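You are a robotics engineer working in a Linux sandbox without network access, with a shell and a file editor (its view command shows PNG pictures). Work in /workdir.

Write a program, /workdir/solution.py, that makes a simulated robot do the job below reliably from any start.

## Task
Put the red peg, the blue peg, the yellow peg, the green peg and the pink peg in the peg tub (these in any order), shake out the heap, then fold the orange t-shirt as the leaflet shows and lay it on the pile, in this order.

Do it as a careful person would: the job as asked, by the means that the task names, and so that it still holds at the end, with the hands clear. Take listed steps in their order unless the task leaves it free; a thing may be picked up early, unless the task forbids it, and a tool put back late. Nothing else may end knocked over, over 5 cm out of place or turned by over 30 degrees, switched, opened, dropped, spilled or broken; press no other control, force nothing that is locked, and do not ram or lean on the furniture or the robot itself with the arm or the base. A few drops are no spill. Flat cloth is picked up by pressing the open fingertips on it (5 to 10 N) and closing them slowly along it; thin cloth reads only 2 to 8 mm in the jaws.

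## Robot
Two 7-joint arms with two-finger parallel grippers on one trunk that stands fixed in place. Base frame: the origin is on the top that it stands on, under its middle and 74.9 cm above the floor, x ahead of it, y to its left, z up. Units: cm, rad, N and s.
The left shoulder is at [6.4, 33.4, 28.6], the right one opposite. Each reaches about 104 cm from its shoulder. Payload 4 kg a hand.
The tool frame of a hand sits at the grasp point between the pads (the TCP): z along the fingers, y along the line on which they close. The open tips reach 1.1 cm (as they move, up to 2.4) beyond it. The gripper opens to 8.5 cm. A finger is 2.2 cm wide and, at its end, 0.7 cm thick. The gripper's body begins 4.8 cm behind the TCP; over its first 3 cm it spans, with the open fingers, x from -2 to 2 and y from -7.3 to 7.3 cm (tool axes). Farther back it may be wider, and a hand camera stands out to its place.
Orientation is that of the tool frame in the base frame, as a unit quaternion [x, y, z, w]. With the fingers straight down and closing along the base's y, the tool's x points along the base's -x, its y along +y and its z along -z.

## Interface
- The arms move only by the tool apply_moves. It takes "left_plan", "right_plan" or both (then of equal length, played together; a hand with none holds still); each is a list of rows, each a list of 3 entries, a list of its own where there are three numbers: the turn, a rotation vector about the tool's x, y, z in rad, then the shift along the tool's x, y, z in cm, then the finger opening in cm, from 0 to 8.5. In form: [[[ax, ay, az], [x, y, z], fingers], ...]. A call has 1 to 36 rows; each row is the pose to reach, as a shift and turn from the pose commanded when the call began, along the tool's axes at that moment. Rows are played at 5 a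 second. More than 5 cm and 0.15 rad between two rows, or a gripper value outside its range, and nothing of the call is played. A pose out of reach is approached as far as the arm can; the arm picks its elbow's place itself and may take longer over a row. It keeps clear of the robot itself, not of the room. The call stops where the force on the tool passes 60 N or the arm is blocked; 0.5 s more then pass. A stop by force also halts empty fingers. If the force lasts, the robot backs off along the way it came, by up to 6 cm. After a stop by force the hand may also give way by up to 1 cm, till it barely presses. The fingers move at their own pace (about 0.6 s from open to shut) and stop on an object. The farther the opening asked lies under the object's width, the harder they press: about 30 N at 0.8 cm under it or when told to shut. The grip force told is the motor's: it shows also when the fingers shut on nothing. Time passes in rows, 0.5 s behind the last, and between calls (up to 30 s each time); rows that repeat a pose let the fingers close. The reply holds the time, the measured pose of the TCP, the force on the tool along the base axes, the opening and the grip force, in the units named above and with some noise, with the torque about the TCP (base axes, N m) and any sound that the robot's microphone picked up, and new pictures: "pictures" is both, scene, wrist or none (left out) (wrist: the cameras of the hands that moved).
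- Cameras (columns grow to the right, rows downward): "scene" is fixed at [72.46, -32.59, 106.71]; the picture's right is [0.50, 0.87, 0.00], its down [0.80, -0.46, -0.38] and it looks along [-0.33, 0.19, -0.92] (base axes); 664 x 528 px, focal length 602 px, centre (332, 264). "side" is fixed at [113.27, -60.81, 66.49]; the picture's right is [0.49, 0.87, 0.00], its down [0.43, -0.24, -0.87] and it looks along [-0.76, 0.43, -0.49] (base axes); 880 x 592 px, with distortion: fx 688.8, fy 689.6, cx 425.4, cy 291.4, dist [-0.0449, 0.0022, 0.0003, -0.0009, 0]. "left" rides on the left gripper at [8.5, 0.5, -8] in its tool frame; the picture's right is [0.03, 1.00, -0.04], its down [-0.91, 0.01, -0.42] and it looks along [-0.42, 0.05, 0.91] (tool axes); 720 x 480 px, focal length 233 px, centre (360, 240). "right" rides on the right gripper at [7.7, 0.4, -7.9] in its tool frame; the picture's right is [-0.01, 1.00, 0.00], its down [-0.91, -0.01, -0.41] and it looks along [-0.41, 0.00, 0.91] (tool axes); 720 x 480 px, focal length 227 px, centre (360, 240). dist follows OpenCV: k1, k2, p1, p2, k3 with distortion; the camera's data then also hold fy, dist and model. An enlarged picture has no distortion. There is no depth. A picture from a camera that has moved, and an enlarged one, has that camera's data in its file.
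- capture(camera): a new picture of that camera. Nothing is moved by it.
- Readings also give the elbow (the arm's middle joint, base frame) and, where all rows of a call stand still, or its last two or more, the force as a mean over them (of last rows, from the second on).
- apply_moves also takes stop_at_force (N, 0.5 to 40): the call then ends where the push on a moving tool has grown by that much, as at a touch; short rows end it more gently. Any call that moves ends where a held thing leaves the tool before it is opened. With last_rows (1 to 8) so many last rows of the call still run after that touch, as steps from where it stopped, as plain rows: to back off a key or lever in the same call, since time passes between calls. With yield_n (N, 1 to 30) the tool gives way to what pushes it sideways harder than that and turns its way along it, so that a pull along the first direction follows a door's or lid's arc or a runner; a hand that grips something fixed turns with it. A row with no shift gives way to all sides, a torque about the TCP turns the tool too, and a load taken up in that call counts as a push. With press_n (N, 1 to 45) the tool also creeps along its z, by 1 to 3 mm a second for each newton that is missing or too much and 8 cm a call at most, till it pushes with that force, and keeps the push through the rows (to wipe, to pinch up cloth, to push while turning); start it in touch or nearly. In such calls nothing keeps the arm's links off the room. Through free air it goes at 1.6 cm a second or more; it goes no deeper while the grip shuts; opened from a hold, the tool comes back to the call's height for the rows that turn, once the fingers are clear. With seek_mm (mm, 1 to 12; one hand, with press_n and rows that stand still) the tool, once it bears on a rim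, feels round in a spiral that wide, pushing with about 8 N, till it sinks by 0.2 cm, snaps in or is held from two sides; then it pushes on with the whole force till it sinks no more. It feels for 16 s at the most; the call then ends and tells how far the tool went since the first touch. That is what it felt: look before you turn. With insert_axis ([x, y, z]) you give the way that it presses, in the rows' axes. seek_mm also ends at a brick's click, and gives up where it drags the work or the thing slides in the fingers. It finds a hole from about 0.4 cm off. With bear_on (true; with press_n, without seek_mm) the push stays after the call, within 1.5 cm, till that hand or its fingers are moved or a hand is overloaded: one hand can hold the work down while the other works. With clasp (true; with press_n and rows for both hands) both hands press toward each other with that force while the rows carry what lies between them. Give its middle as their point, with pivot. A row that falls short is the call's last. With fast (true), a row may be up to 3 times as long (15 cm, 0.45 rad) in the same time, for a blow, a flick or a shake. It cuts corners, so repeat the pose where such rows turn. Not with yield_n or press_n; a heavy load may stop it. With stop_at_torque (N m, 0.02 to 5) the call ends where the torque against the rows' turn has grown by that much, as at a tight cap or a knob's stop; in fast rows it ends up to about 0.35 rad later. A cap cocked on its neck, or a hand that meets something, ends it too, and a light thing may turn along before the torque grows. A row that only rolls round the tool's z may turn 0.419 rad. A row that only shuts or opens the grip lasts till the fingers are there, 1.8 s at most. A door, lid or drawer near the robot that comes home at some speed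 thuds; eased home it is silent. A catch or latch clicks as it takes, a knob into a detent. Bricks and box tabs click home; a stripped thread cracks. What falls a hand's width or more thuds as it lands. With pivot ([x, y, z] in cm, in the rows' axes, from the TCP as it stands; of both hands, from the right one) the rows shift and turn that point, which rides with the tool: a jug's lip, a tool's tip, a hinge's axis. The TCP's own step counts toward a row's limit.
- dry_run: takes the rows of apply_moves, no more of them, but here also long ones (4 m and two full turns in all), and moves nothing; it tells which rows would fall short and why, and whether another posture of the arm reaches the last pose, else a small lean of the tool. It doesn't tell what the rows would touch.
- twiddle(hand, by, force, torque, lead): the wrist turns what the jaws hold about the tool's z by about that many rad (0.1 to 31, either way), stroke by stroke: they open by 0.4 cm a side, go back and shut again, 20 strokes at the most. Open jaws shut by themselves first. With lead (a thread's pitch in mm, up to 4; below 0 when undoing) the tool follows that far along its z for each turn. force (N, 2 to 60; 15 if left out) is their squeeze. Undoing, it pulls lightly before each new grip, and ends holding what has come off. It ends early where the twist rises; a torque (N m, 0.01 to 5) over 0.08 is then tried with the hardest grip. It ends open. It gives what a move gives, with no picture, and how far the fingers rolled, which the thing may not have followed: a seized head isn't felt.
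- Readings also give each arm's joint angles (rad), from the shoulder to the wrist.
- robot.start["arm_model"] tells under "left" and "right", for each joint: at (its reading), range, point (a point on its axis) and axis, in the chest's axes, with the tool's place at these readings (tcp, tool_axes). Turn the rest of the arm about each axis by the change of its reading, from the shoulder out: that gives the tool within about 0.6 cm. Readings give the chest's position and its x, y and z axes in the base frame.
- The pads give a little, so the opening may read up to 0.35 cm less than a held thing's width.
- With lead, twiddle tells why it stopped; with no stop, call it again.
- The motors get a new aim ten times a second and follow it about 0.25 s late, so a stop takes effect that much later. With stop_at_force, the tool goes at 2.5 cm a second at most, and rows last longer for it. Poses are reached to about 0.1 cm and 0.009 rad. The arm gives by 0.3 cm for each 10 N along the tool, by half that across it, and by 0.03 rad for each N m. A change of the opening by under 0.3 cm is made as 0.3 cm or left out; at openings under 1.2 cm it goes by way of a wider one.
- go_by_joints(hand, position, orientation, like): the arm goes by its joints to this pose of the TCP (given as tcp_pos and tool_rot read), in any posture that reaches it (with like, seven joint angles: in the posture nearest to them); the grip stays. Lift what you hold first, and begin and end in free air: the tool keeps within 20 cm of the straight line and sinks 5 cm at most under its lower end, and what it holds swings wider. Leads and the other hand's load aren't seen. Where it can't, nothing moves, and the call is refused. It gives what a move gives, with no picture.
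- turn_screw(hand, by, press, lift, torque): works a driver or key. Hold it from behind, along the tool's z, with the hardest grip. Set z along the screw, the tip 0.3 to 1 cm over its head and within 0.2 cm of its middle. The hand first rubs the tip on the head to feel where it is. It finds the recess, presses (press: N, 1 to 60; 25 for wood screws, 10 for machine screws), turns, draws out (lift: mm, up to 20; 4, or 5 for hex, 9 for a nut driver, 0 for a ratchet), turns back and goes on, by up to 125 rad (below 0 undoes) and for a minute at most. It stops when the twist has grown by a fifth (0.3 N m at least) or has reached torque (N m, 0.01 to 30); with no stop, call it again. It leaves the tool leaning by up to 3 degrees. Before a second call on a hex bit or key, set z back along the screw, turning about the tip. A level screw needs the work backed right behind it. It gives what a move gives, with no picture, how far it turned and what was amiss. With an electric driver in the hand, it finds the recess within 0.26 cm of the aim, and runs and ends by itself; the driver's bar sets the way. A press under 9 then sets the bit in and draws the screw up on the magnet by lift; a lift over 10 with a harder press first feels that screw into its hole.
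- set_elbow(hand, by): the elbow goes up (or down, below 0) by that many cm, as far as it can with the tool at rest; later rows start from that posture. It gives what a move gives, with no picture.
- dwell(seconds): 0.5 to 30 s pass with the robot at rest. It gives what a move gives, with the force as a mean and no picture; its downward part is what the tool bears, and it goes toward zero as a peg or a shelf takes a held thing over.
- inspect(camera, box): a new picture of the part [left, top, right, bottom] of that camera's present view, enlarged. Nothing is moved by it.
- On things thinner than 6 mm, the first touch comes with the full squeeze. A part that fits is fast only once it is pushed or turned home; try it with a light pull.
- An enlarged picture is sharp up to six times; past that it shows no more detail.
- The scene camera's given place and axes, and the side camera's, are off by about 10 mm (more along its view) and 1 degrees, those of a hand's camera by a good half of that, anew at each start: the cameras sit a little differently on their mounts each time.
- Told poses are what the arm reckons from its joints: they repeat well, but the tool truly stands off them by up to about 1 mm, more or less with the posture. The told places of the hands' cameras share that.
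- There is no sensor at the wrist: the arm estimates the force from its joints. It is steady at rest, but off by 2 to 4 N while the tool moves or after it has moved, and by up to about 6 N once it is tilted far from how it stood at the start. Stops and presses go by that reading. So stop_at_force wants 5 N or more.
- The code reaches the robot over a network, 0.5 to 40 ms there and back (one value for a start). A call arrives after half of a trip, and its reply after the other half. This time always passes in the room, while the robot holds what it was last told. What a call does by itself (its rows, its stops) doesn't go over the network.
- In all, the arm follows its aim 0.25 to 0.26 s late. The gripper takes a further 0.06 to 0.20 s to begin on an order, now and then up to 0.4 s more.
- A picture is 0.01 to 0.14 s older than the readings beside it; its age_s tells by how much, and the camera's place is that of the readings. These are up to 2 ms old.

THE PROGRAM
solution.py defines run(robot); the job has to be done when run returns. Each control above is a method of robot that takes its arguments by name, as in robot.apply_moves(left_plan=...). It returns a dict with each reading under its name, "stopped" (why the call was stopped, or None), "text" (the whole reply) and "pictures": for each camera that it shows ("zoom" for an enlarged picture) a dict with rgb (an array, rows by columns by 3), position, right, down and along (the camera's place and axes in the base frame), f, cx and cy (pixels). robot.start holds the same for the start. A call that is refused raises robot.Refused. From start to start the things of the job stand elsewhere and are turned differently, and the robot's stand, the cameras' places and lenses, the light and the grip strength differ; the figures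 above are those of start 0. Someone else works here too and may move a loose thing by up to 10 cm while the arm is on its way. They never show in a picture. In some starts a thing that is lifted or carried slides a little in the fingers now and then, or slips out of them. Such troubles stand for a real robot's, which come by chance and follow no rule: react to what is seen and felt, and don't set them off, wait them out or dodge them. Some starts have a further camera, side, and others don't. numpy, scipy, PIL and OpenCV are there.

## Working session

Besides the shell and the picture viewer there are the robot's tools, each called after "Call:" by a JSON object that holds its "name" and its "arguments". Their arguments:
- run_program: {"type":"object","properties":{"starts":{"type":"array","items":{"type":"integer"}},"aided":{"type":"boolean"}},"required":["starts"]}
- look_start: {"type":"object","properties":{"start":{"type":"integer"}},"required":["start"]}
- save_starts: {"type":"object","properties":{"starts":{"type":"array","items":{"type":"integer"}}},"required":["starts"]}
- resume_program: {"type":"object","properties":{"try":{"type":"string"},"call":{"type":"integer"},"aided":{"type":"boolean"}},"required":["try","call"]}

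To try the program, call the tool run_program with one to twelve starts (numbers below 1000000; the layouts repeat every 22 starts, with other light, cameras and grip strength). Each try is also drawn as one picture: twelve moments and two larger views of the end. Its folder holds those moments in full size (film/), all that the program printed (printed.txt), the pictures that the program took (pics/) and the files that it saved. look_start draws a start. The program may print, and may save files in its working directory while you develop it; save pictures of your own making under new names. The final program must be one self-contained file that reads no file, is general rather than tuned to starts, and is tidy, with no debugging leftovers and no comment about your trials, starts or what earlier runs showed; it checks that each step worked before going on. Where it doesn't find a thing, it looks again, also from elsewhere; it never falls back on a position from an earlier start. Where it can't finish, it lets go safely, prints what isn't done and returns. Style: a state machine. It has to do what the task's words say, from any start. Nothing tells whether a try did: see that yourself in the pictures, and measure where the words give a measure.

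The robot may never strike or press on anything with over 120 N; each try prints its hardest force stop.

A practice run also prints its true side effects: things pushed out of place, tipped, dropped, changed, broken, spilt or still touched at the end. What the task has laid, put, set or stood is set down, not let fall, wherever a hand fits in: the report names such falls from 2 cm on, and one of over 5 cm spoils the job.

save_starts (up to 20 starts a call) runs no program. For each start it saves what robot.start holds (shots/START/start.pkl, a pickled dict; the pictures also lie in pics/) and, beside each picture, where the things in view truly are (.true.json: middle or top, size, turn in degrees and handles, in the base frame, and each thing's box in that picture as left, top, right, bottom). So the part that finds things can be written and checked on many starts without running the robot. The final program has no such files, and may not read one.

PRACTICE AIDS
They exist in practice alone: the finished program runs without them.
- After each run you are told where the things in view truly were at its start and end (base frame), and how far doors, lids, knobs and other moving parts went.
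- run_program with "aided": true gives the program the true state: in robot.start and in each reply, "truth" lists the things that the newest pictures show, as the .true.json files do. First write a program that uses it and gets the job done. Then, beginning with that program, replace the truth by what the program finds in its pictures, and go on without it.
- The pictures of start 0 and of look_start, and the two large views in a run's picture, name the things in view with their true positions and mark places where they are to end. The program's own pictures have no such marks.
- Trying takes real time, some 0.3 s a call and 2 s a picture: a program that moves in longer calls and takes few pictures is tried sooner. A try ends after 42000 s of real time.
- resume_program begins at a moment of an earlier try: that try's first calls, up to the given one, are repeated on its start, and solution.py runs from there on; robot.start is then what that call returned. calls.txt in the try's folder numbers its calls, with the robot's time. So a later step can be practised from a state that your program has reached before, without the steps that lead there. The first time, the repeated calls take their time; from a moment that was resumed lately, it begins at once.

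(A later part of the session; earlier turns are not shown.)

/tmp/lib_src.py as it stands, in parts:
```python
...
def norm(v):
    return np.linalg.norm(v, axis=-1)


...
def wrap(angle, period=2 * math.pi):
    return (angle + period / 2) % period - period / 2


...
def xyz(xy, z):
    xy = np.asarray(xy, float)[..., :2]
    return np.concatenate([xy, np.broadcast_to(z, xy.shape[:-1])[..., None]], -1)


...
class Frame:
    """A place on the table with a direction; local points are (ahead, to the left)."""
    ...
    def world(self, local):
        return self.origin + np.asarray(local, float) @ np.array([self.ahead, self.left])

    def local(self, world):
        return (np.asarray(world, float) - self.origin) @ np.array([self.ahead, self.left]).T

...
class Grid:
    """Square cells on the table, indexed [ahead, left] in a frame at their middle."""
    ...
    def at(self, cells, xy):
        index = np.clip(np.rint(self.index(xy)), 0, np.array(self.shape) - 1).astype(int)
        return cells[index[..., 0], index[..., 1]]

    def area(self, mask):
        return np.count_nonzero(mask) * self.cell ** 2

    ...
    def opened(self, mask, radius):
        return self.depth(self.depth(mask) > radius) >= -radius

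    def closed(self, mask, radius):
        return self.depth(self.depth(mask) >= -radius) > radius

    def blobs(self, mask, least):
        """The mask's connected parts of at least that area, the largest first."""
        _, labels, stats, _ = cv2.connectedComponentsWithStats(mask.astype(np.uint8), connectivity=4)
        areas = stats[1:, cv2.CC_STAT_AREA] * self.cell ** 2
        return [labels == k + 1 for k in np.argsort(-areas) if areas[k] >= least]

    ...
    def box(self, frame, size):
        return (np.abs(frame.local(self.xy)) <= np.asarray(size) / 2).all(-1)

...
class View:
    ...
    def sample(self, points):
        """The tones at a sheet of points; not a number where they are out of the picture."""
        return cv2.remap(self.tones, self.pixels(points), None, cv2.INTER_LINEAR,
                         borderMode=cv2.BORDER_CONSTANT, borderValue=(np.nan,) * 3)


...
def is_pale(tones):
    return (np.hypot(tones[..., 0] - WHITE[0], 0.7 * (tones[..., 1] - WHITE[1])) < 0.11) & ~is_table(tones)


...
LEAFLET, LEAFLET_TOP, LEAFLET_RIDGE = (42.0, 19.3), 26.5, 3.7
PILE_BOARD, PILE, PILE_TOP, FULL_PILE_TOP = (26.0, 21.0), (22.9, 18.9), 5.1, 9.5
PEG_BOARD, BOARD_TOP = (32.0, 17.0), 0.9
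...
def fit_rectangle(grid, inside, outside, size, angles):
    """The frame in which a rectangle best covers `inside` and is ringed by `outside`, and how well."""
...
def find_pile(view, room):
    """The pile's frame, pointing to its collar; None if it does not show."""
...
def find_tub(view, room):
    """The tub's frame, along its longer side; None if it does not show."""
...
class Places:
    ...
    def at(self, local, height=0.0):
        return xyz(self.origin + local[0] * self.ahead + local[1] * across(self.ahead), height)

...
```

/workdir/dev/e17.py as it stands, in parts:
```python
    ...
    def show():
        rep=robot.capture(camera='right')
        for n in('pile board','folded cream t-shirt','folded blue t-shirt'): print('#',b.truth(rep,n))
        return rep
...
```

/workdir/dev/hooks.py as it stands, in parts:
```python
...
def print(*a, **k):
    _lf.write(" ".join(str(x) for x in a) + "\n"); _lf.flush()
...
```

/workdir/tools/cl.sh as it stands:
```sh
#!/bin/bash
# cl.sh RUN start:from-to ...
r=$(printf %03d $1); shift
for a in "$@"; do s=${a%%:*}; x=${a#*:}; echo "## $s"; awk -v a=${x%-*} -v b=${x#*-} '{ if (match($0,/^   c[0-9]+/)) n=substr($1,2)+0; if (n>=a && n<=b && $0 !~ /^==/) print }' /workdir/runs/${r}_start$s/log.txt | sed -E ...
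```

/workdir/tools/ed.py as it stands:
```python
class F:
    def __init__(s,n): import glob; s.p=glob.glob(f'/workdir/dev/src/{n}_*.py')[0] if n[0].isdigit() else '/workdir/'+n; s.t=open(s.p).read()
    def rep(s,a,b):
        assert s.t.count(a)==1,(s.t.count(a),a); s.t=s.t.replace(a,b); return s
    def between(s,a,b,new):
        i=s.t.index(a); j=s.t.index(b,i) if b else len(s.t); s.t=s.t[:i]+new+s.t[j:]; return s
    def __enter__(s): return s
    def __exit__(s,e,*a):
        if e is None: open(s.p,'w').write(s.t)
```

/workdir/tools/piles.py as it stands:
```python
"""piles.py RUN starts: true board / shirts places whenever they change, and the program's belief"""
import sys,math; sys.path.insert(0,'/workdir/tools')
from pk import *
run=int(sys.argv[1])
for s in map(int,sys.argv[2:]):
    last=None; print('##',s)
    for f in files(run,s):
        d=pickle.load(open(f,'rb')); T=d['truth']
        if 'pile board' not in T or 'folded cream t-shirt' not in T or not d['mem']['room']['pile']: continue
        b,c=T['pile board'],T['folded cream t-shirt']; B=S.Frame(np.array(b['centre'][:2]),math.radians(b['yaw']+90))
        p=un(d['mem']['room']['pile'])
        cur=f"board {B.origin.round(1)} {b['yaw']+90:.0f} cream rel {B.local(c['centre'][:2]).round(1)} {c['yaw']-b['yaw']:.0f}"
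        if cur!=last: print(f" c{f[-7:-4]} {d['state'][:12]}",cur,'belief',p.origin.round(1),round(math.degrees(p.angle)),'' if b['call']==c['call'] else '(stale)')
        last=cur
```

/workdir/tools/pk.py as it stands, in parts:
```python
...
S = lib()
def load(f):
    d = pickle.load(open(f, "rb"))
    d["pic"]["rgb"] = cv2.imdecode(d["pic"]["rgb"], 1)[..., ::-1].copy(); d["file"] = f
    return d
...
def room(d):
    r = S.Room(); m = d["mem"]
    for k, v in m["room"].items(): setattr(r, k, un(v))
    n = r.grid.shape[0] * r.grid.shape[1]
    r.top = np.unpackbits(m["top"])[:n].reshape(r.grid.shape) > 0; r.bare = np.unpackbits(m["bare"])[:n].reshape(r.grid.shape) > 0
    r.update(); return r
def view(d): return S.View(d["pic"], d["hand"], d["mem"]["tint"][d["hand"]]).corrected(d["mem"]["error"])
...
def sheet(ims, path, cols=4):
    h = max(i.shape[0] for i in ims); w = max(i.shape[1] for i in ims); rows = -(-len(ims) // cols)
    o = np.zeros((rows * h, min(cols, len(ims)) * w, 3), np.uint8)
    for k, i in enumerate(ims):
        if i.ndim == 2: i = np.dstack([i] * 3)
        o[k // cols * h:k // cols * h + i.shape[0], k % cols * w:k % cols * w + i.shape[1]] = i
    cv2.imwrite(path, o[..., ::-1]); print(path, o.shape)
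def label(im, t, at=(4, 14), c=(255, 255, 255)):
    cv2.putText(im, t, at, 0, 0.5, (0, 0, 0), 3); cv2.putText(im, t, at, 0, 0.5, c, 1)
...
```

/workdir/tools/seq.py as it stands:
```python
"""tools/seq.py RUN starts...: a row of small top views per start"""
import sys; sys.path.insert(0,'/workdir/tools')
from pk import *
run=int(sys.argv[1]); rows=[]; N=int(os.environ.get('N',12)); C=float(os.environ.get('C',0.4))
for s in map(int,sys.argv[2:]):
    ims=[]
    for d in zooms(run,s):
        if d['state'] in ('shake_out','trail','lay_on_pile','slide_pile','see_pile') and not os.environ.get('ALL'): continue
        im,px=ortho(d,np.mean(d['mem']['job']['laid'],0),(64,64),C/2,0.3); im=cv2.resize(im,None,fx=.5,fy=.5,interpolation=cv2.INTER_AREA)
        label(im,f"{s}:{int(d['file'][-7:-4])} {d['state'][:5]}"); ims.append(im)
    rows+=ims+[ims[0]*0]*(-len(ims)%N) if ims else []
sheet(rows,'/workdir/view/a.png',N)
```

```bash
cd /workdir && cat > /tmp/v.py <<'E'
import sys; sys.path.insert(0,'/workdir/tools')
from pk import *
ims=[]
for s,c in ((13,18),(15,18),(11,191),(11,18),(7,215),(12,367)):
    d=load(f'/workdir/runs/028_start{s}/p{c:03d}.pkl'); im=cv2.resize(d['pic']['rgb'],(600,400)); label(im,f'{s}:{c}'); ims.append(im)
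sheet(ims,'/workdir/view/a.png',3)
E
python3 /tmp/v.py; sed -n 20,60p tools/pk.py
```

```text
/workdir/view/a.png (800, 1800, 3)
    n = r.grid.shape[0] * r.grid.shape[1]
    r.top = np.unpackbits(m["top"])[:n].reshape(r.grid.shape) > 0; r.bare = np.unpackbits(m["bare"])[:n].reshape(r.grid.shape) > 0
    r.update(); return r
def view(d): return S.View(d["pic"], d["hand"], d["mem"]["tint"][d["hand"]]).corrected(d["mem"]["error"])
def ortho(d, centre, size, cell, z, v=None):
    """top view: +x up, +y left"""
    v = v or view(d); g = S.Grid(S.Frame(np.array(centre[:2], float), np.pi), size, cell)
    im = cv2.remap(v.rgb, v.pixels(S.xyz(g.xy, z)), None, cv2.INTER_AREA if False else cv2.INTER_LINEAR)
    px = lambda p: tuple(int(round(c)) for c in g.index(np.array(p[:2], float))[::-1])
    return im, px
def sheet(ims, path, cols=4):
    h = max(i.shape[0] for i in ims); w = max(i.shape[1] for i in ims); rows = -(-len(ims) // cols)
    o = np.zeros((rows * h, min(cols, len(ims)) * w, 3), np.uint8)
    for k, i in enumerate(ims):
        if i.ndim == 2: i = np.dstack([i] * 3)
        o[k // cols * h:k // cols * h + i.shape[0], k % cols * w:k % cols * w + i.shape[1]] = i
    cv2.imwrite(path, o[..., ::-1]); print(path, o.shape)
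def label(im, t, at=(4, 14), c=(255, 255, 255)):
    cv2.putText(im, t, at, 0, 0.5, (0, 0, 0), 3); cv2.putText(im, t, at, 0, 0.5, c, 1)
def marks(im, px, d):
    t = d["truth"].get("orange t-shirt")
    if t:
        for k, c in enumerate(t["own_corners"]): cv2.circle(im, px(c), 4, (0, 0, 255) if k < 2 else (0, 160, 0), 1); label(im, "HhCc"[k], px(c))
        cv2.circle(im, px(t["neck"]), 4, (0, 0, 0), 1); label(im, "N", px(t["neck"]))
def shirt(d):
    v = view(d); r = room(d)
    c = (v.position + v.axes[2] * (r.table - v.position[2]) / v.axes[2][2])[:2]
    t = d["truth"].get("orange t-shirt"); c = np.mean(d["mem"]["job"]["laid"], 0)
    return S.Shirt(v, r, S.Grid(S.Frame(np.array(c[:2], float), 0.0), (76, 76), 0.125))
def zooms(run, s): return [d for d in map(load, files(run, s)) if d["zoom"]]
```

View /workdir/view/a.png

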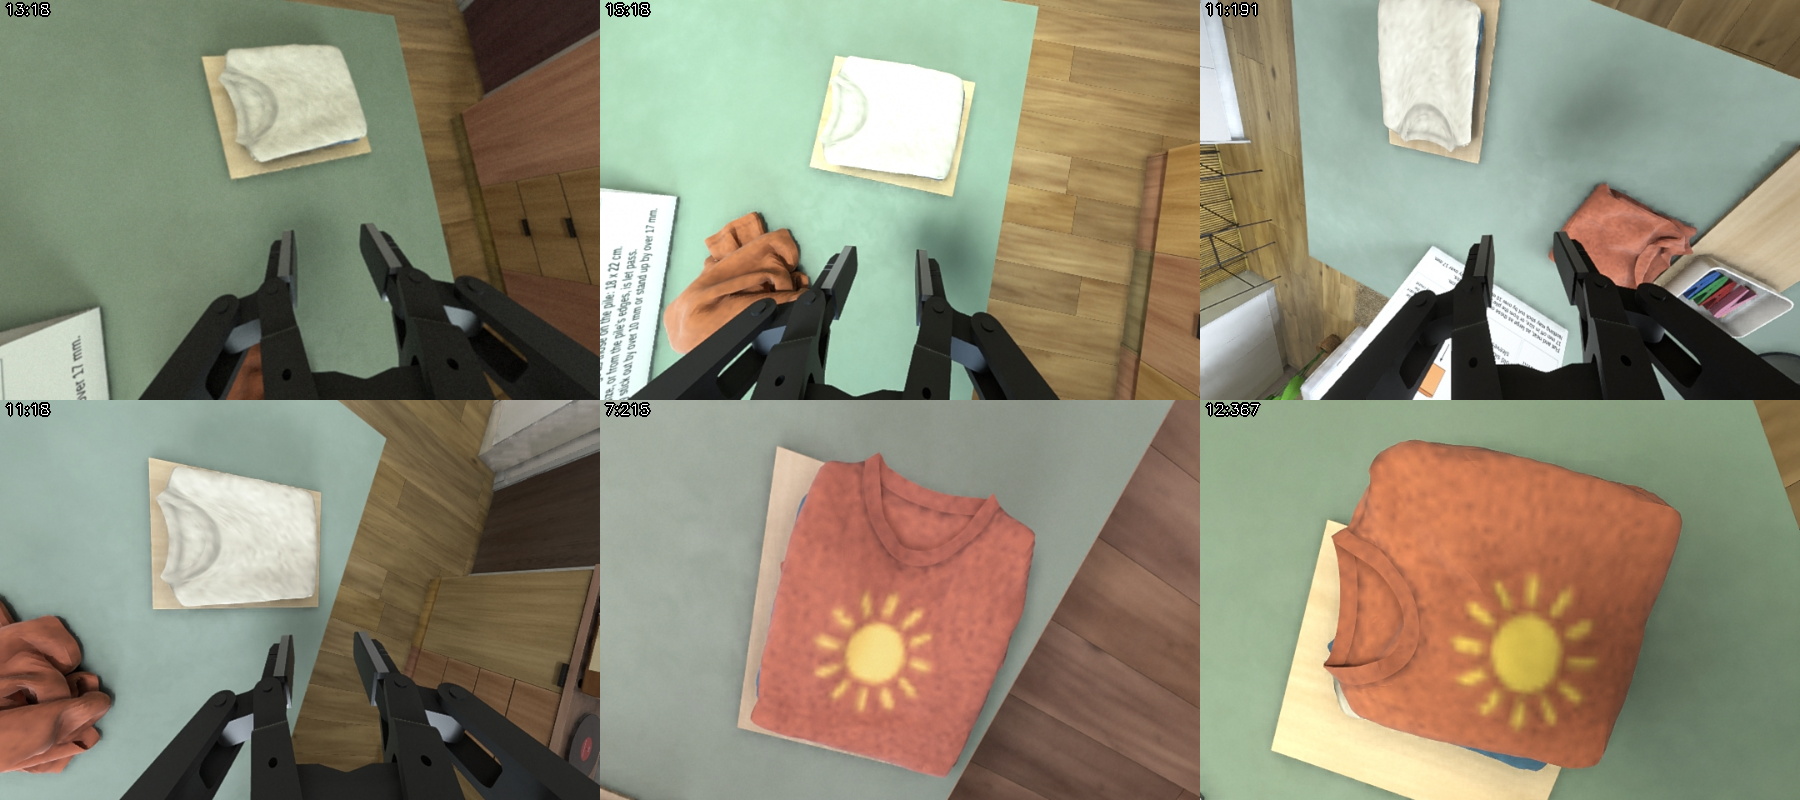

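```bash
cd /workdir && python3 tools/piles.py 27 0 3 4 5 6 7 8 9 10 13; grep -n -A32 "def slide_pile" bak/src27/70_fold.py | cut -c1-190
```

```text
## 0
 c018 study_pile board [ 95.4 -11.2] 109 cream rel [0.2 0.5] 2 belief [ 96.4 -11.1] 112 
 c202 judge board [ 95.4 -11.1] 109 cream rel [-1.2  1.5] -5 belief [ 95.1 -11.5] 112 
 c250 see_pile board [77.5  1. ] 142 cream rel [-1.2  1.5] -5 belief [76.5 -0.9] 138 
 c280 check_packet board [77.5  1. ] 142 cream rel [-1.4  1.8] -1 belief [77.6 -1. ] 138 
 c293 check_packet board [77.5  1. ] 142 cream rel [-1.8  2.3] 3 belief [77.6 -1. ] 138 
 c307 check_packet board [77.5  1. ] 142 cream rel [1.4 0.7] -145 belief [77.6 -1. ] 138 
 c325 check_packet board [77.  -0.4] 140 cream rel [15.5 28.2] -135 belief [77.6 -1. ] 138 (stale)
## 3
 c018 study_pile board [ 94.4 -11.9] 108 cream rel [0.2 0.5] 1 belief [ 94.6 -11.8] 108 
## 4
 c018 study_pile board [ 92.2 -24.3] 61 cream rel [0.1 0.5] 1 belief [ 92.6 -24.6] 60 
## 5
 c019 study_pile board [92.9 -9.1] 73 cream rel [0.1 0.4] 1 belief [94.1 -9.1] 72 
 c272 see_pile board [ 71.6 -16. ] 55 cream rel [0.2 0.5] 2 belief [ 71.7 -15. ] 60 
 c291 slide_pile board [93.7 -9. ] 78 cream rel [0.2 0.6] 1 belief [92.6 -8.7] 78 
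## 6
 c018 study_pile board [ 85. -22.] 69 cream rel [0.1 0.5] 2 belief [ 85.6 -22.1] 72 
 c251 fold_sides board [ 85.8 -22. ] 69 cream rel [0.1 0.3] 1 belief [ 84.5 -21.9] 72 
 c280 see_pile board [ 66.2 -19.6] 55 cream rel [0.3 0.2] 0 belief [ 67.5 -16. ] 56 
 c299 slide_pile board [ 86.1 -22. ] 74 cream rel [0.3 0.3] 1 belief [ 85.5 -21.8] 74 
## 7
 c019 study_pile board [ 90.2 -19.6] 101 cream rel [0.1 0.6] 1 belief [ 90.6 -19.9] 100 
 c176 judge board [ 90.2 -19.6] 101 cream rel [1.6 3. ] 7 belief [ 89.7 -19.8] 103 
 c191 judge board [ 90.7 -19.4] 100 cream rel [-0.2  2.6] -6 belief [ 89.7 -19.8] 103 (stale)
 c199 judge board [ 90.7 -19.4] 100 cream rel [0.2 2. ] -3 belief [ 89.7 -19.8] 103 
 c241 judge board [ 93.2 -17.6] 103 cream rel [3.  3.6] -1 belief [ 89.7 -19.8] 103 
 c281 see_pile board [ 93.7 -16.9] 101 cream rel [3.  3.6] -1 belief [70.4 -9.2] 139 
## 8
 c018 study_pile board [92.1 -7.3] 119 cream rel [0.1 0.5] 2 belief [92.7 -7.7] 120 
 c141 judge board [92.1 -7.3] 119 cream rel [0.  0.4] 2 belief [91.9 -7.5] 123 
 c171 judge board [94.2 -7.2] 116 cream rel [0.5 2.6] 4 belief [91.9 -7.5] 123 
 c183 judge board [94.2 -7.2] 116 cream rel [0.5 1. ] 2 belief [91.9 -7.5] 123 
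 c194 judge board [94.2 -7.2] 116 cream rel [-0.1  0.4] -2 belief [91.9 -7.5] 123 
 c268 see_pile board [73.2  1.9] 133 cream rel [-0.2  0.4] -2 belief [73.3  1.4] 130 
 c288 slide_pile board [95.3 -7.8] 111 cream rel [-0.2  0.4] -3 belief [94.5 -8. ] 111 
## 9
 c018 study_pile board [89.  -8.1] 124 cream rel [0.1 0.5] 1 belief [89.6 -7.9] 124 
 c151 judge board [89.  -8.1] 124 cream rel [ 0.1 -0.3] -1 belief [88.6 -8.2] 128 
 c177 judge board [86.6 -9. ] 124 cream rel [ 0.1 -0.2] -1 belief [88.6 -8.2] 128 
 c394 judge board [86.6 -8.8] 123 cream rel [ 0.1 -0.2] -1 belief [88.6 -8.2] 128 
 c406 judge board [ 86.  -10.6] 122 cream rel [-0.1 -0.5] -2 belief [88.6 -8.2] 128 
## 10
 c018 study_pile board [ 83.8 -11.4] 73 cream rel [0.1 0.6] 1 belief [ 84.  -11.1] 72 
 c170 judge board [ 82.6 -13.2] 75 cream rel [-0.1  0.6] 0 belief [ 83.3 -11.4] 76 
 c220 judge board [ 82.3 -14.4] 78 cream rel [-0.1  0.6] 1 belief [ 83.3 -11.4] 76 
 c257 see_pile board [ 67.6 -15. ] 51 cream rel [1.2 0.6] -11 belief [69.4 -9. ] 46 
 c277 slide_pile board [ 81.8 -16.1] 100 cream rel [0.6 0.4] -7 belief [ 81.8 -13.7] 89 
## 13
 c018 study_pile board [ 99.  -13.4] 95 cream rel [0.1 0.5] 2 belief [ 99.1 -12.9] 96 
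 c207 see_pile board [72.4 -7.8] 95 cream rel [0.1 0.5] 1 belief [71.8 -7.5] 97 
 c255 check_packet board [ 68.7 -13.6] 88 cream rel [-3.3  2.7] -6 belief [71.7 -7.9] 97 
 c271 check_packet board [ 68.2 -13.3] 88 cream rel [-1.2  5.1] -16 belief [71.7 -7.9] 97 
 c284 check_packet board [ 70.1 -10. ] 87 cream rel [0.2 4.3] -22 belief [71.7 -7.9] 97 
60:    def slide_pile(self, goal):
61-        """Clasp the pile's board between the shut hands and slide it to a goal."""
62-        arms, room = self.arms, self.room
63-        start = room.pile
64-        turn = wrap(goal.angle - start.angle)
65-        shares = np.linspace(0, 1, 2 + int(abs(turn) / deg(16)))
66-        frames = [Frame(start.origin + s * (goal.origin - start.origin), start.angle + s * turn) for s in shares]
67-
68-        def ways(hold, stops, gap=0.0, height=0.35):
69-            out = unit(hold[0] - hold[1])
70-            return {hand: [Way(xyz(f.world(point + SIDE[hand] * gap * out), room.table + height), 0.0, f.angle + angle_of(out),
71-                               tilt=deg(63), turn=turn * shares[1] * (f is not start)) for f in stops]
72-                    for hand, point in zip(HANDS, hold)}
73-
74-        likely = sorted(pile_holds(), key=lambda hold: sum(pair_strain(*xyz(f.world(hold), 0.0)) for f in (start, goal)))
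75-        hold = min(likely[:4], key=lambda hold: arms.cost(ways(hold, frames)))
76-        beside, onward = ways(hold, [start], 2.0), ways(hold, frames[1:])
77-        arms.travel({hand: path[0] for hand, path in ways(hold, [start], 3.0, 8.0).items()}, 14.0,
78-                    {hand: beside[hand] + onward[hand] for hand in HANDS})
79-        arms.go({hand: beside[hand] + ways(hold, [start], 0.8)[hand] for hand in HANDS}, onward, pace=GENTLE)
80-        poses = arms.plan(ways(hold, frames[1:], 0.8))[0]
81-        arms.play({hand: [arms.pose(hand)] * 6 + list(poses[hand]) for hand in HANDS}, (2.0, 0.08), clasp=True, press_n=10)
82-        middle, angle, _ = self.cloth.line()
83-        angle -= angle_of(hold[0] - hold[1])
84-        room.pile = Frame(Frame(middle[:2], angle).world(-hold.mean(0)), start.angle + wrap(angle - start.angle))
85-        room.update()
86-        arms.go({hand: ways(hold, [room.pile], 2.0)[hand] + ways(hold, [room.pile], 3.0, 9.0)[hand] for hand in HANDS})
87-
88-    def carry(self, spots, pile, level):
89-        """The ways of the hands that lift the folded shirt by its closed end, and those that lay it on a pile."""
90-        left, right = (spots[hand].at + 0.3 * spots[hand].opening * spots[hand].inward for hand in HANDS)
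91-        middle, angle, span, ahead = (left + right) / 2, float(angle_of(left - right)), norm(left - right), spots["left"].inward
92-        side = np.sign(across(ahead) @ (left - right)) * (1 if level else -1)
```

```bash
cd /workdir && for a in 3:456 7:215 12:212 12:367 18:400 18:519 5:238 5:385 0:329; do s=${a%:*}; c=${a#*:}; W=170 tools/cl.sh 28 $s:$((c-6))-$((c-3)) | grep -v '^plan' | grep -v 'o5\.[3-6]'; done; tools/cl.sh 28 18:507-510 0:322-325 | cut -c1-170
```

```text
## 3
c450 m36 L[95.2,0.2,28.5] h119 l[51,-34] o0.47 F[3,-2,3] R[104.7,-7.4,28.2] h-60 l[67,18] o0.68 F[-5,2,1]
c451 m14 L[81.1,-16.5,6.1] h125 l[32,-32] o0.47 F[3,-2,3] R[90.7,-24.7,6] h-26 l[32,-6] o0.68 F[-3,3,4]
c452 m7 L[77.8,-20.3,6] h125 l[32,-31] o4.47 F[0,1,3] R[87.7,-28.8,5.9] h-26 l[32,-7] o4.47 F[-1,0,1]
c453 m2 L[77.7,-20.1,12.8] h125 l[28,-40] o4.47 F[1,2,4] R[87.5,-28.9,13] h-26 l[35,-8] o4.47 F[-1,1,1]
## 7
c209 m36 L[75.2,-22.7,23.4] h105 l[29,-41] o0.61 F[1,1,-2] sw6 R[77.3,-35.4,23.4] h90 l[23,-1] o0.64 F[-0,2,0]
c210 m10 L[55.6,-26.2,6.7] h100 l[7,-37] o0.61 F[3,-1,1] sw6 R[57.8,-38.9,6.4] h85 l[0,-0] o0.67 F[0,2,3]
c211 m7 L[50.5,-27.1,6.4] h100 l[7,-37] o4.52 F[-0,2,-2] sw6 R[52.9,-39.7,6.3] h85 l[0,-0] o4.47 F[1,0,0]
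c212 m2 L[50.6,-26.9,13.6] h100 l[6,-34] o4.52 F[-0,2,-2] sw7 R[52.8,-39.8,13.5] h85 l[0,0] o4.47 F[1,-1,-0]
## 12
c206 m36 L[72.8,-4.4,20] h104 l[23,-28] o0.74 F[-1,-2,0] R[82.5,-13,20.6] h-17 l[31,9] o0.82 F[2,3,0]
c207 m8 L[62.5,-16.1,6.4] h108 l[8,-24] o0.74 F[-0,-1,1] sw6 R[71.9,-24.8,6.3] h-27 l[6,-3] o0.82 F[0,0,2]
c208 m7 L[59.1,-19.9,6.2] h108 l[8,-24] o4.49 F[-0,-2,-1] sw6 R[68.5,-28.5,6.2] h-27 l[6,-3] o4.52 F[2,-1,0]
c209 m2 L[59,-19.9,13.4] h108 l[8,-27] o4.49 F[0,-2,-0] sw6 R[68.5,-28.5,13.3] h-27 l[6,-3] o4.52 F[0,-2,1]
## 12
c361 m36 L[68.7,-5.7,19.9] h0 l[23,-28] o0.74 F[1,-5,-0] R[79.2,-12.5,20.6] h-30 l[31,9] o0.74 F[-2,4,1]
c362 m8 L[60.3,-18.7,6.4] h-3 l[25,-10] o0.82 F[3,-5,3] sw7 R[71,-26.1,6.3] h-33 l[10,3] o0.74 F[-1,6,2]
c363 m7 L[57.3,-22.9,6] h-4 l[24,-9] o4.49 F[-3,-0,1] sw7 R[68.4,-30.6,6.2] h-34 l[10,3] o4.56 F[3,0,1]
c364 m2 L[57.2,-22.9,13] h-3 l[27,-18] o4.49 F[-3,-2,0] sw6 R[68.3,-30.6,13.1] h-34 l[10,3] o4.56 F[2,0,-1]
## 18
c394 m36 L[64.8,-6.3,11.7] h-180 l[24,-11] o0.67 F[2,-1,-2] sw9 R[76.6,-1.9,11.8] h15 l[19,24] o0.72 F[0,-1,0]
c395 m4 L[67.5,-13.3,5.9] h-189 l[23,-12] o0.67 F[2,0,-0] sw9 R[79.4,-8.8,5.8] h21 l[20,16] o0.75 F[0,0,2]
c396 m7 L[69.4,-18.1,6.1] h-189 l[23,-12] o4.47 F[1,-1,-1] sw7 R[81.3,-13.5,6] h21 l[20,16] o4.55 F[0,-0,1]
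c397 m3 L[69.2,-18,12.9] h-189 l[40,-15] o4.47 F[2,-0,-2] R[81.2,-13.5,12.9] h21 l[23,17] o4.55 F[-0,1,-0]
## 18
c513 m15 L[42.1,44.1,35.9] h-45 l[0,-0] o2.84 F[-0,-1,1] R[42.1,-44,36.2] h30 l[-0,0] o3.13 F[-1,-0,1]
c514 m10 R[69.6,-12.9,33.3] h30 l[11,4] o4.0 F[-1,-1,-0]
c515 capture
c516 inspect 
## 5
c232 m36 L[77.6,4.2,29.1] h45 l[28,-26] o0.61 F[8,-5,-2] R[87.3,-2.5,28.8] h-59 l[44,17] o0.61 F[-10,3,2]
c233 m20 L[83.7,-15.8,6.5] h60 l[48,-14] o0.58 F[9,-3,-1] sw9 R[96.3,-19.4,6.1] h-30 l[43,39] o0.61 F[-10,3,2] sw9
c234 m5 L[82.6,-18.8,8.2] h60 l[48,-14] o3.17 F[0,-1,-2] sw9 R[96,-22.8,8.6] h-30 l[44,39] o3.2 F[-1,0,1] sw9
c235 m2 L[82.5,-18.9,14.1] h60 l[45,-18] o3.17 F[1,-1,-1] sw7 R[96,-22.9,14.1] h-31 l[43,31] o3.2 F[-2,0,2] sw7
## 5
c379 m36 L[80.1,3.5,25.2] h90 l[39,-30] o0.77 F[4,-1,-3] R[92.1,0.7,24.8] h0 l[44,17] o0.67 F[-7,1,2]
c380 m13 L[75.3,-18.6,6.4] h60 l[48,4] o0.7 F[4,-1,-1] sw11 R[87.7,-21.1,6.1] h0 l[31,37] o0.67 F[-7,3,1] sw8
c381 m5 L[74.4,-21.5,8.1] h60 l[48,4] o3.23 F[1,1,-1] sw9 R[87.3,-24.3,8] h-0 l[32,37] o3.2 F[-0,-0,1] sw9
c382 m2 L[74.3,-21.5,14.1] h60 l[48,4] o3.23 F[1,-0,-1] sw8 R[87.3,-24.3,14.1] h-0 l[35,32] o3.2 F[-1,0,0] sw8
## 0
c323 m36 L[78.8,-0.9,28.2] h69 l[33,-30] o0.72 F[9,1,-1] R[90,-2.4,28.1] h-5 l[46,32] o0.57 F[-9,-3,3] sw6
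c324 m17 L[83.3,-23.9,6] h75 l[47,-17] o0.65 F[5,1,1] sw6 R[97,-23.2,5.5] h-0 l[45,37] o0.57 F[-5,0,4] sw9
c325 m5 L[83,-26.9,8] h75 l[47,-18] o3.23 F[-0,1,2] R[97.3,-26.1,7.4] h-0 l[45,37] o3.23 F[2,0,1] sw8 !! left hand out of reach: row 5 (row 5: joint 4 at its end; short b
c326 m2 L[82.9,-26.8,13.8] h75 l[52,-21] o3.23 F[-1,1,-1] sw6 R[97.2,-26,13.4] h-1 l[42,32] o3.23 F[0,0,2] sw6
## 18
c507 m1 L[45.7,-16.8,0.3] h-167 l[25,5] o0.87 F[0,1,10] R[58.3,-13.7,0.5] h12 l[19,4] o0.81 F[0,-3,14]
plan worst 7.8 0.15s 
c508 m36 L[74.1,-18.1,6.8] h-179 l[54,-0] o0.72 F[3,1,-2] R[84.5,-11.2,6.6] h31 l[28,22] o0.67 F[-1,-1,1]
c509 m2 L[75.4,-20.1,6] h-176 l[50,3] o0.72 F[1,0,-2] R[85.9,-12.8,5.8] h34 l[26,18] o0.72 F[0,-2,3]
c510 m7 L[77.1,-22.6,5.9] h-176 l[50,3] o4.52 F[2,0,-3] R[88.1,-15.8,5.7] h34 l[26,18] o4.52 F[-1,2,2] !! left hand out of reach: row 6 (row 6: joint 4 at its end; short 
lay_on_pile: a move fell short
## 0
c322 m1 L[55.2,-5.3,0.2] h95 l[2,-19] o0.8 F[1,1,12] R[56.4,-17.9,0.3] h-86 l[0,0] o0.65 F[1,-1,19]
plan worst 7.1 0.16s 
c323 m36 L[78.8,-0.9,28.2] h69 l[33,-30] o0.72 F[9,1,-1] R[90,-2.4,28.1] h-5 l[46,32] o0.57 F[-9,-3,3] sw6
c324 m17 L[83.3,-23.9,6] h75 l[47,-17] o0.65 F[5,1,1] sw6 R[97,-23.2,5.5] h-0 l[45,37] o0.57 F[-5,0,4] sw9
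c325 m5 L[83,-26.9,8] h75 l[47,-18] o3.23 F[-0,1,2] R[97.3,-26.1,7.4] h-0 l[45,37] o3.23 F[2,0,1] sw8 !! left hand out of reach: row 5 (row 5: joint 4 at its end; short b
```

```bash
cd /workdir && N=12 python3 tools/seq.py 28 9 12 15 18
```

```text
/workdir/view/a.png (1280, 1920, 3)
```

View /workdir/view/a.png

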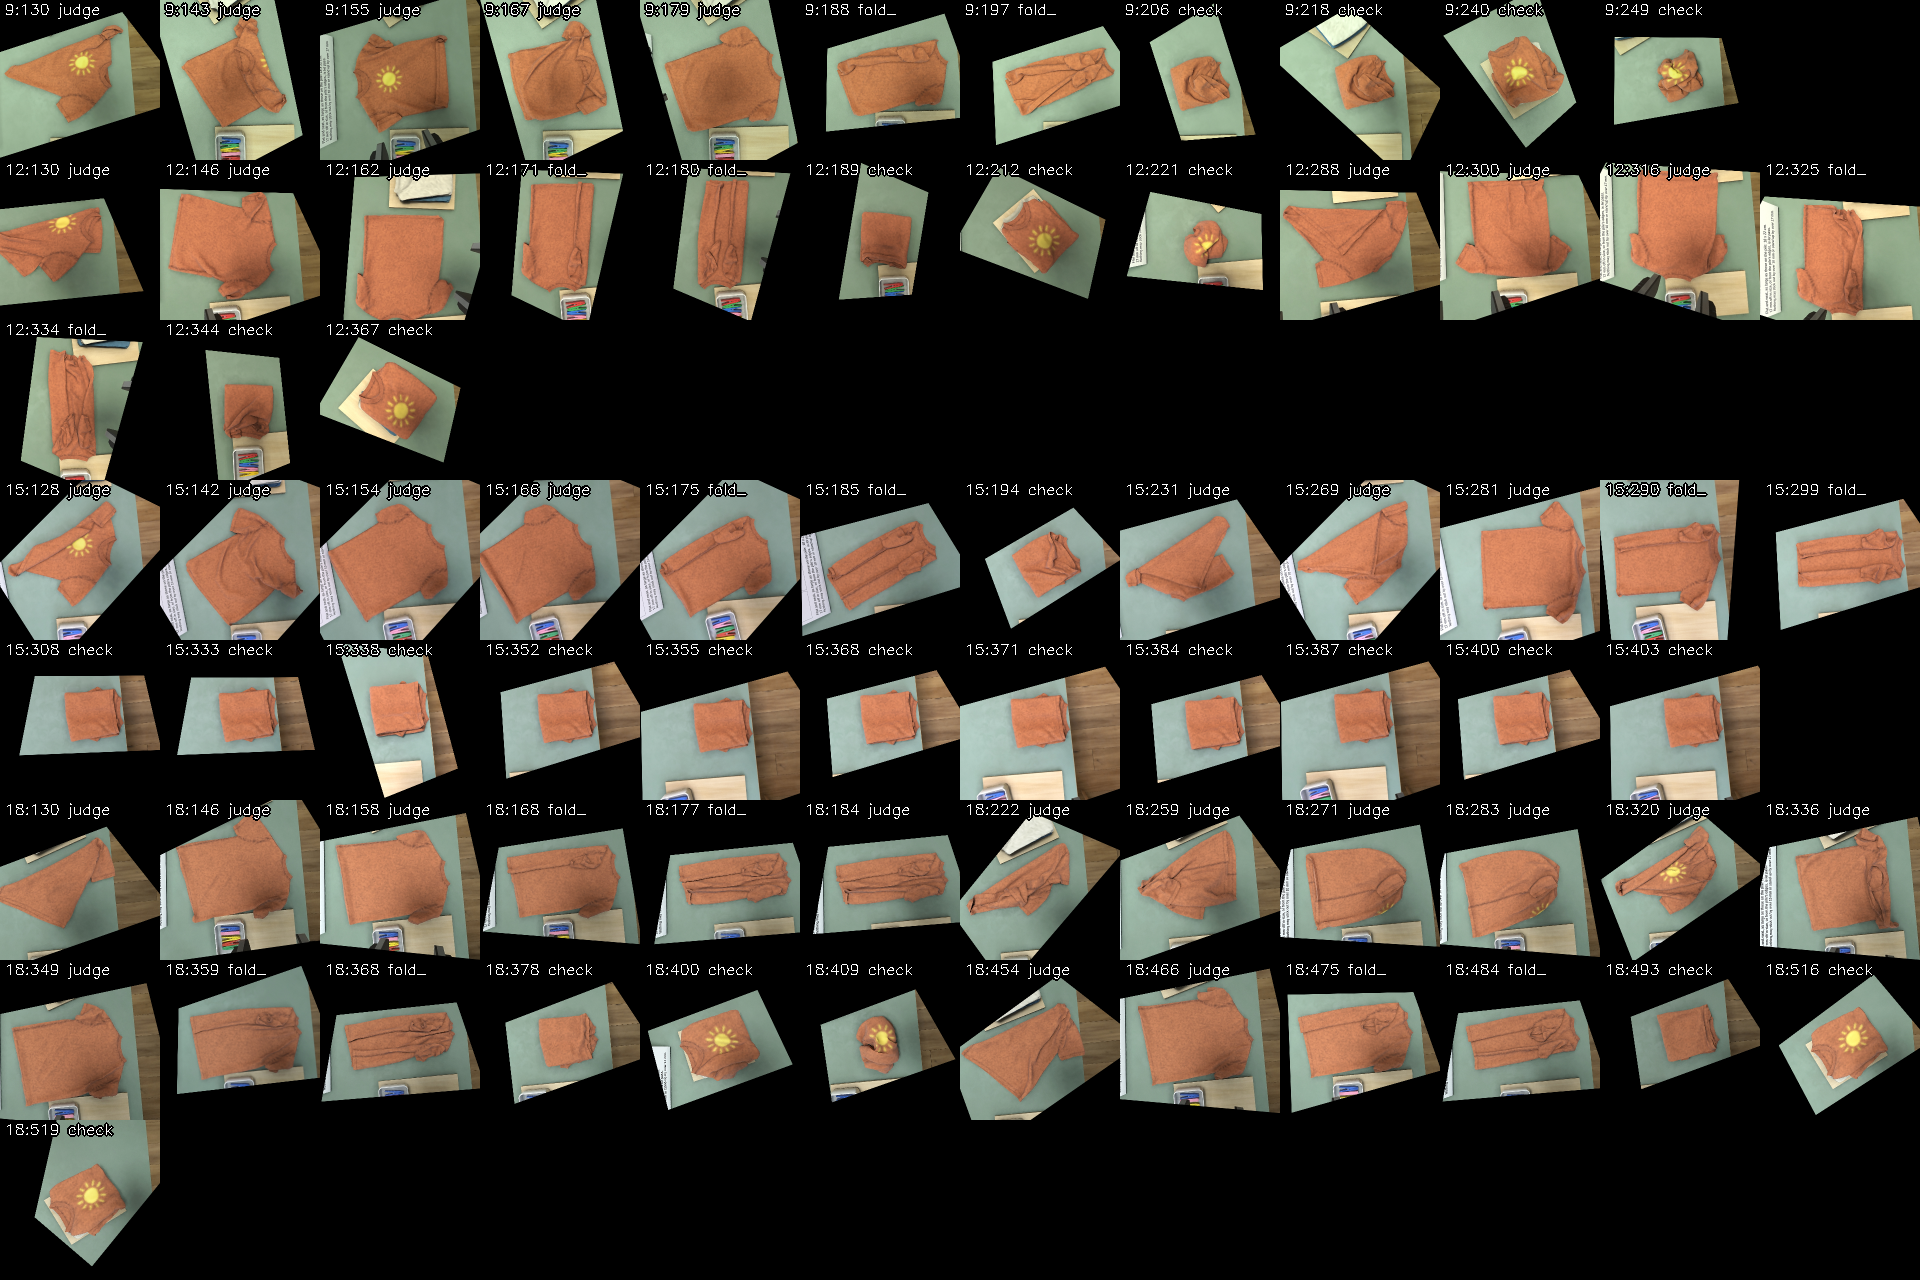

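```bash
cd /workdir/tools && cp -r ../dev/src ../bak/src28 && python3 - <<'E'
from ed import F
with F('25') as f:
    f.between('def find_pile(','def find_tub(','''def find_pile(view, room):
    """The pile's frame, pointing to its collar; None if it does not show."""
    def cream_patches(grid):
        tones = view.sample(xyz(grid.xy, room.table + PILE_TOP - 0.8))
        cream = is_pale(tones) & (tones[..., 2] > -0.25) & room.grid.at(room.inland > -3, grid.xy)
        return tones, cream, grid.blobs(grid.opened(grid.closed(cream, 0.5), 3.0), 200)

    wide, fits = Grid(room.pile, (90, 90), 0.5), []
    for patch in cream_patches(wide)[2]:
        grid = Grid(Frame(wide.xy[patch].mean(0), 0.0), (44, 44), 0.25)
        tones, cream, _ = cream_patches(grid)
        cream &= norm(tones[..., :2] - np.nanmedian(tones[wide.at(patch, grid.xy)], 0)[:2]) < 0.06
        frame = grid.frame
        for turns in (np.arange(-90, 90, 6), np.arange(-4, 5)):
            frame, score = fit_rectangle(grid, cream, ~cream, np.subtract(PILE, 1.2), frame.angle + np.radians(turns))
        shade = cv2.morphologyEx(cv2.GaussianBlur(np.nan_to_num(tones[..., 2]), (0, 0), 1.5), cv2.MORPH_BLACKHAT,
                                 np.ones((17, 17), np.uint8))
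        if score > 0.8 and not np.isnan(tones[grid.box(frame, PILE_BOARD)]).any() and wide.area(patch) < 750:
            fits.append((score, max((replace(frame, angle=frame.angle + a) for a in (0, math.pi)),
                                    key=lambda f: shade[grid.box(replace(f, origin=f.world((6.5, 0))), (7, 11))].mean())))
    return max(fits, key=lambda fit: fit[0], default=(0, None))[1]


''')
E
cat > pilecheck.py <<'E'
import sys,math; sys.path.insert(0,'/workdir/tools')
from pk import *
E=[]
for f in sorted(sum((glob.glob(f'/workdir/runs/{int(r):03d}_start*/p[0-9]*.pkl') for r in sys.argv[1:]),[])):
    d=pickle.load(open(f,'rb'))
    if d['state'] not in('study_pile','see_pile') or 'folded cream t-shirt' not in d['truth'] or d['zoom']: continue
    d=load(f); c=d['truth']['folded cream t-shirt']; o=d['truth']['orange t-shirt']
    if o['centre'][2]>4: continue
    T=S.Frame(np.array(c['centre'][:2]),math.radians(c['yaw']+90)); p=S.find_pile(view(d),room(d))
    if not p: print(f[14:],'none',T.origin,room(d).pile.origin.round()); continue
    e=[*T.local(p.origin),math.degrees(S.wrap(p.angle-T.angle,math.pi))]; E.append(e)
    if np.abs(e[:2]).max()>1.2 or abs(e[2])>4: print(f[14:],np.round(e,1),d['state'],round(math.degrees(p.angle)))
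print(len(E),np.median(E,0).round(2),np.std(E,0).round(2))
E
python3 pilecheck.py 25 26 27 28
```

```text
027_start7/p281.pkl none [ 89.6 -14.6] [70. -9.]
028_start0/p315.pkl none [ 89.8 -13.9] [ 76. -16.]
028_start11/p191.pkl none [ 89.4 -18.4] [ 68. -20.]
028_start11/p203.pkl none [ 89.4 -18.4] [ 68. -20.]
028_start11/p215.pkl none [ 89.4 -18.4] [ 68. -20.]
028_start11/p227.pkl none [ 89.4 -18.4] [ 68. -20.]
028_start11/p239.pkl none [ 89.4 -18.4] [ 68. -20.]
028_start11/p251.pkl none [ 89.4 -18.4] [ 68. -20.]
028_start11/p263.pkl none [ 89.4 -18.4] [ 68. -20.]
028_start11/p285.pkl [ 49.4  -8.9 -51. ] see_pile 83
028_start12/p234.pkl none [ 95.1 -12.6] [ 91. -17.]
028_start12/p240.pkl none [ 93.6 -19.9] [ 91. -17.]
028_start13/p203.pkl [45.1 26.7 -8. ] see_pile -87
028_start13/p297.pkl none [101.  -12.8] [ 99. -14.]
028_start15/p317.pkl none [ 98.6 -12.9] [66. -4.]
028_start3/p440.pkl none [ 93.5 -13.6] [ 75. -20.]
028_start3/p442.pkl [40.3 12.9 70. ] see_pile -3
028_start5/p221.pkl none [92.4 -8.9] [ 74. -12.]
028_start5/p223.pkl none [92.4 -8.9] [ 74. -12.]
028_start5/p225.pkl none [92.4 -8.9] [ 74. -12.]
028_start5/p372.pkl none [ 83.1 -11. ] [ 74. -16.]
028_start9/p220.pkl none [80.1 -9.2] [71. -4.]
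028_start9/p226.pkl none [79.6  0.2] [71.  3.]
151 [-0.2  -0.09  2.  ] [6.32 2.52 7.12]
```

```bash
cd /workdir && cat > tools/raw.py <<'E'
import sys; sys.path.insert(0,'/workdir/tools')
from pk import *
ims=[]; run=int(sys.argv[1]); W=int(os.environ.get('W',450))
for a in sys.argv[2:]:
    r,s,c=([run]+list(map(int,a.split(':'))))[-3:]
    d=load(f'/workdir/runs/{r:03d}_start{s}/p{c:03d}.pkl'); i=d['pic']['rgb']; im=cv2.resize(i,(W,W*i.shape[0]//i.shape[1]),interpolation=cv2.INTER_AREA); label(im,a); ims.append(im)
sheet(ims,'/workdir/view/a.png',int(os.environ.get('N',4)))
E
python3 tools/raw.py 28 0:315 11:285 13:203 13:297 3:442 5:221 5:372 9:226
```

```text
/workdir/view/a.png (600, 1800, 3)
```

View /workdir/view/a.png

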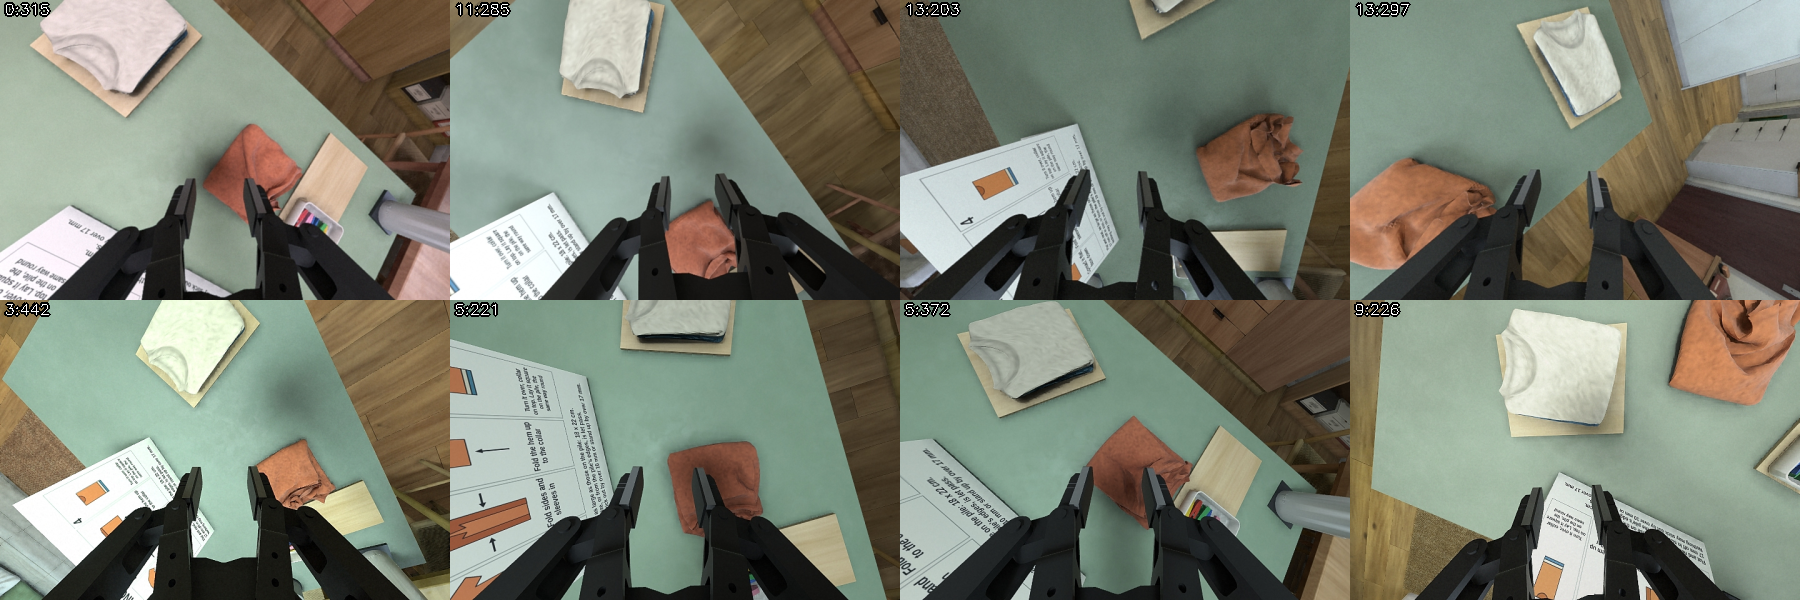

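```bash
cd /workdir/tools && python3 - <<'E'
from ed import F
with F('25') as f:
    f.rep("""        cream = is_pale(tones) & (tones[..., 2] > -0.25) & room.grid.at(room.inland > -3, grid.xy)
""","""        cream = is_pale(tones) & (tones[..., 2] > -0.25) & room.grid.at(room.inland > -6, grid.xy)
""")
    f.rep("""        if score > 0.8 and not np.isnan(tones[grid.box(frame, PILE_BOARD)]).any() and wide.area(patch) < 750:
""","""        if score > 0.75 and wide.area(patch) < 750 and wide.area(patch & taken) < 100:
""")
    f.rep("""    for patch in cream_patches(wide)[2]:
""","""    taken = wide.box(room.leaflet, LEAFLET) | wide.box(room.board, PEG_BOARD)
    for patch in cream_patches(wide)[2]:
""")
E
python3 pilecheck.py 25 26 27 28; grep -E "^   c178 " ../runs/028_start18/log.txt | cut -c100-; grep -E "^   c(129|138) " ../runs/028_start15/log.txt | cut -c100-
```

```text
027_start7/p281.pkl [-0.1  0.3  4. ] see_pile 104
028_start13/p203.pkl none [ 98.5 -14.4] [74. -2.]
028_start15/p317.pkl none [ 98.6 -12.9] [66. -4.]
028_start5/p221.pkl none [92.4 -8.9] [ 74. -12.]
028_start5/p223.pkl none [92.4 -8.9] [ 74. -12.]
167 [-0.19 -0.1   2.  ] [0.19 0.14 0.89]
1] h5 l[-0,-0] o3.77 F[-0,-1,-1] sw4 !! left hand out of reach: row 13 (row 13: the arm would meet the other arm; short by 3.6 cm and 0.105 rad) qL[0.675, 0.367, -0.052, 2.08, 0.435, 0.431, 1.775] qR[0.855, 1.031, 0.354, 0.925, -0.321, 1.236, -0.471]
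6] h-15 l[12,1] o3.64 F[1,1,-1] sw7 !! left hand out of reach: row 12 (row 12: the arm would meet the other arm; short by 1.6 cm and 0.017 rad) qL[0.476, 0.962, -0.806, 1.129, 0.738, 1.122, -0.988] qR[0.312, 0.993, 0.564, 0.89, -0.524, 1.162, -0.122]
.9] h-90 l[-17,31] o4.05 F[-1,1,1] sw10 !! left hand out of reach: row 5 (row 5: joint 4 at its end; short by 0.7 cm and 0.0 rad) qL[0.709, 1.52, -0.293, 0.024, 0.595, 1.208, 1.066] qR[0.028, 1.031, 0.559, 1.407, -0.829, 1.478, -0.777]
```

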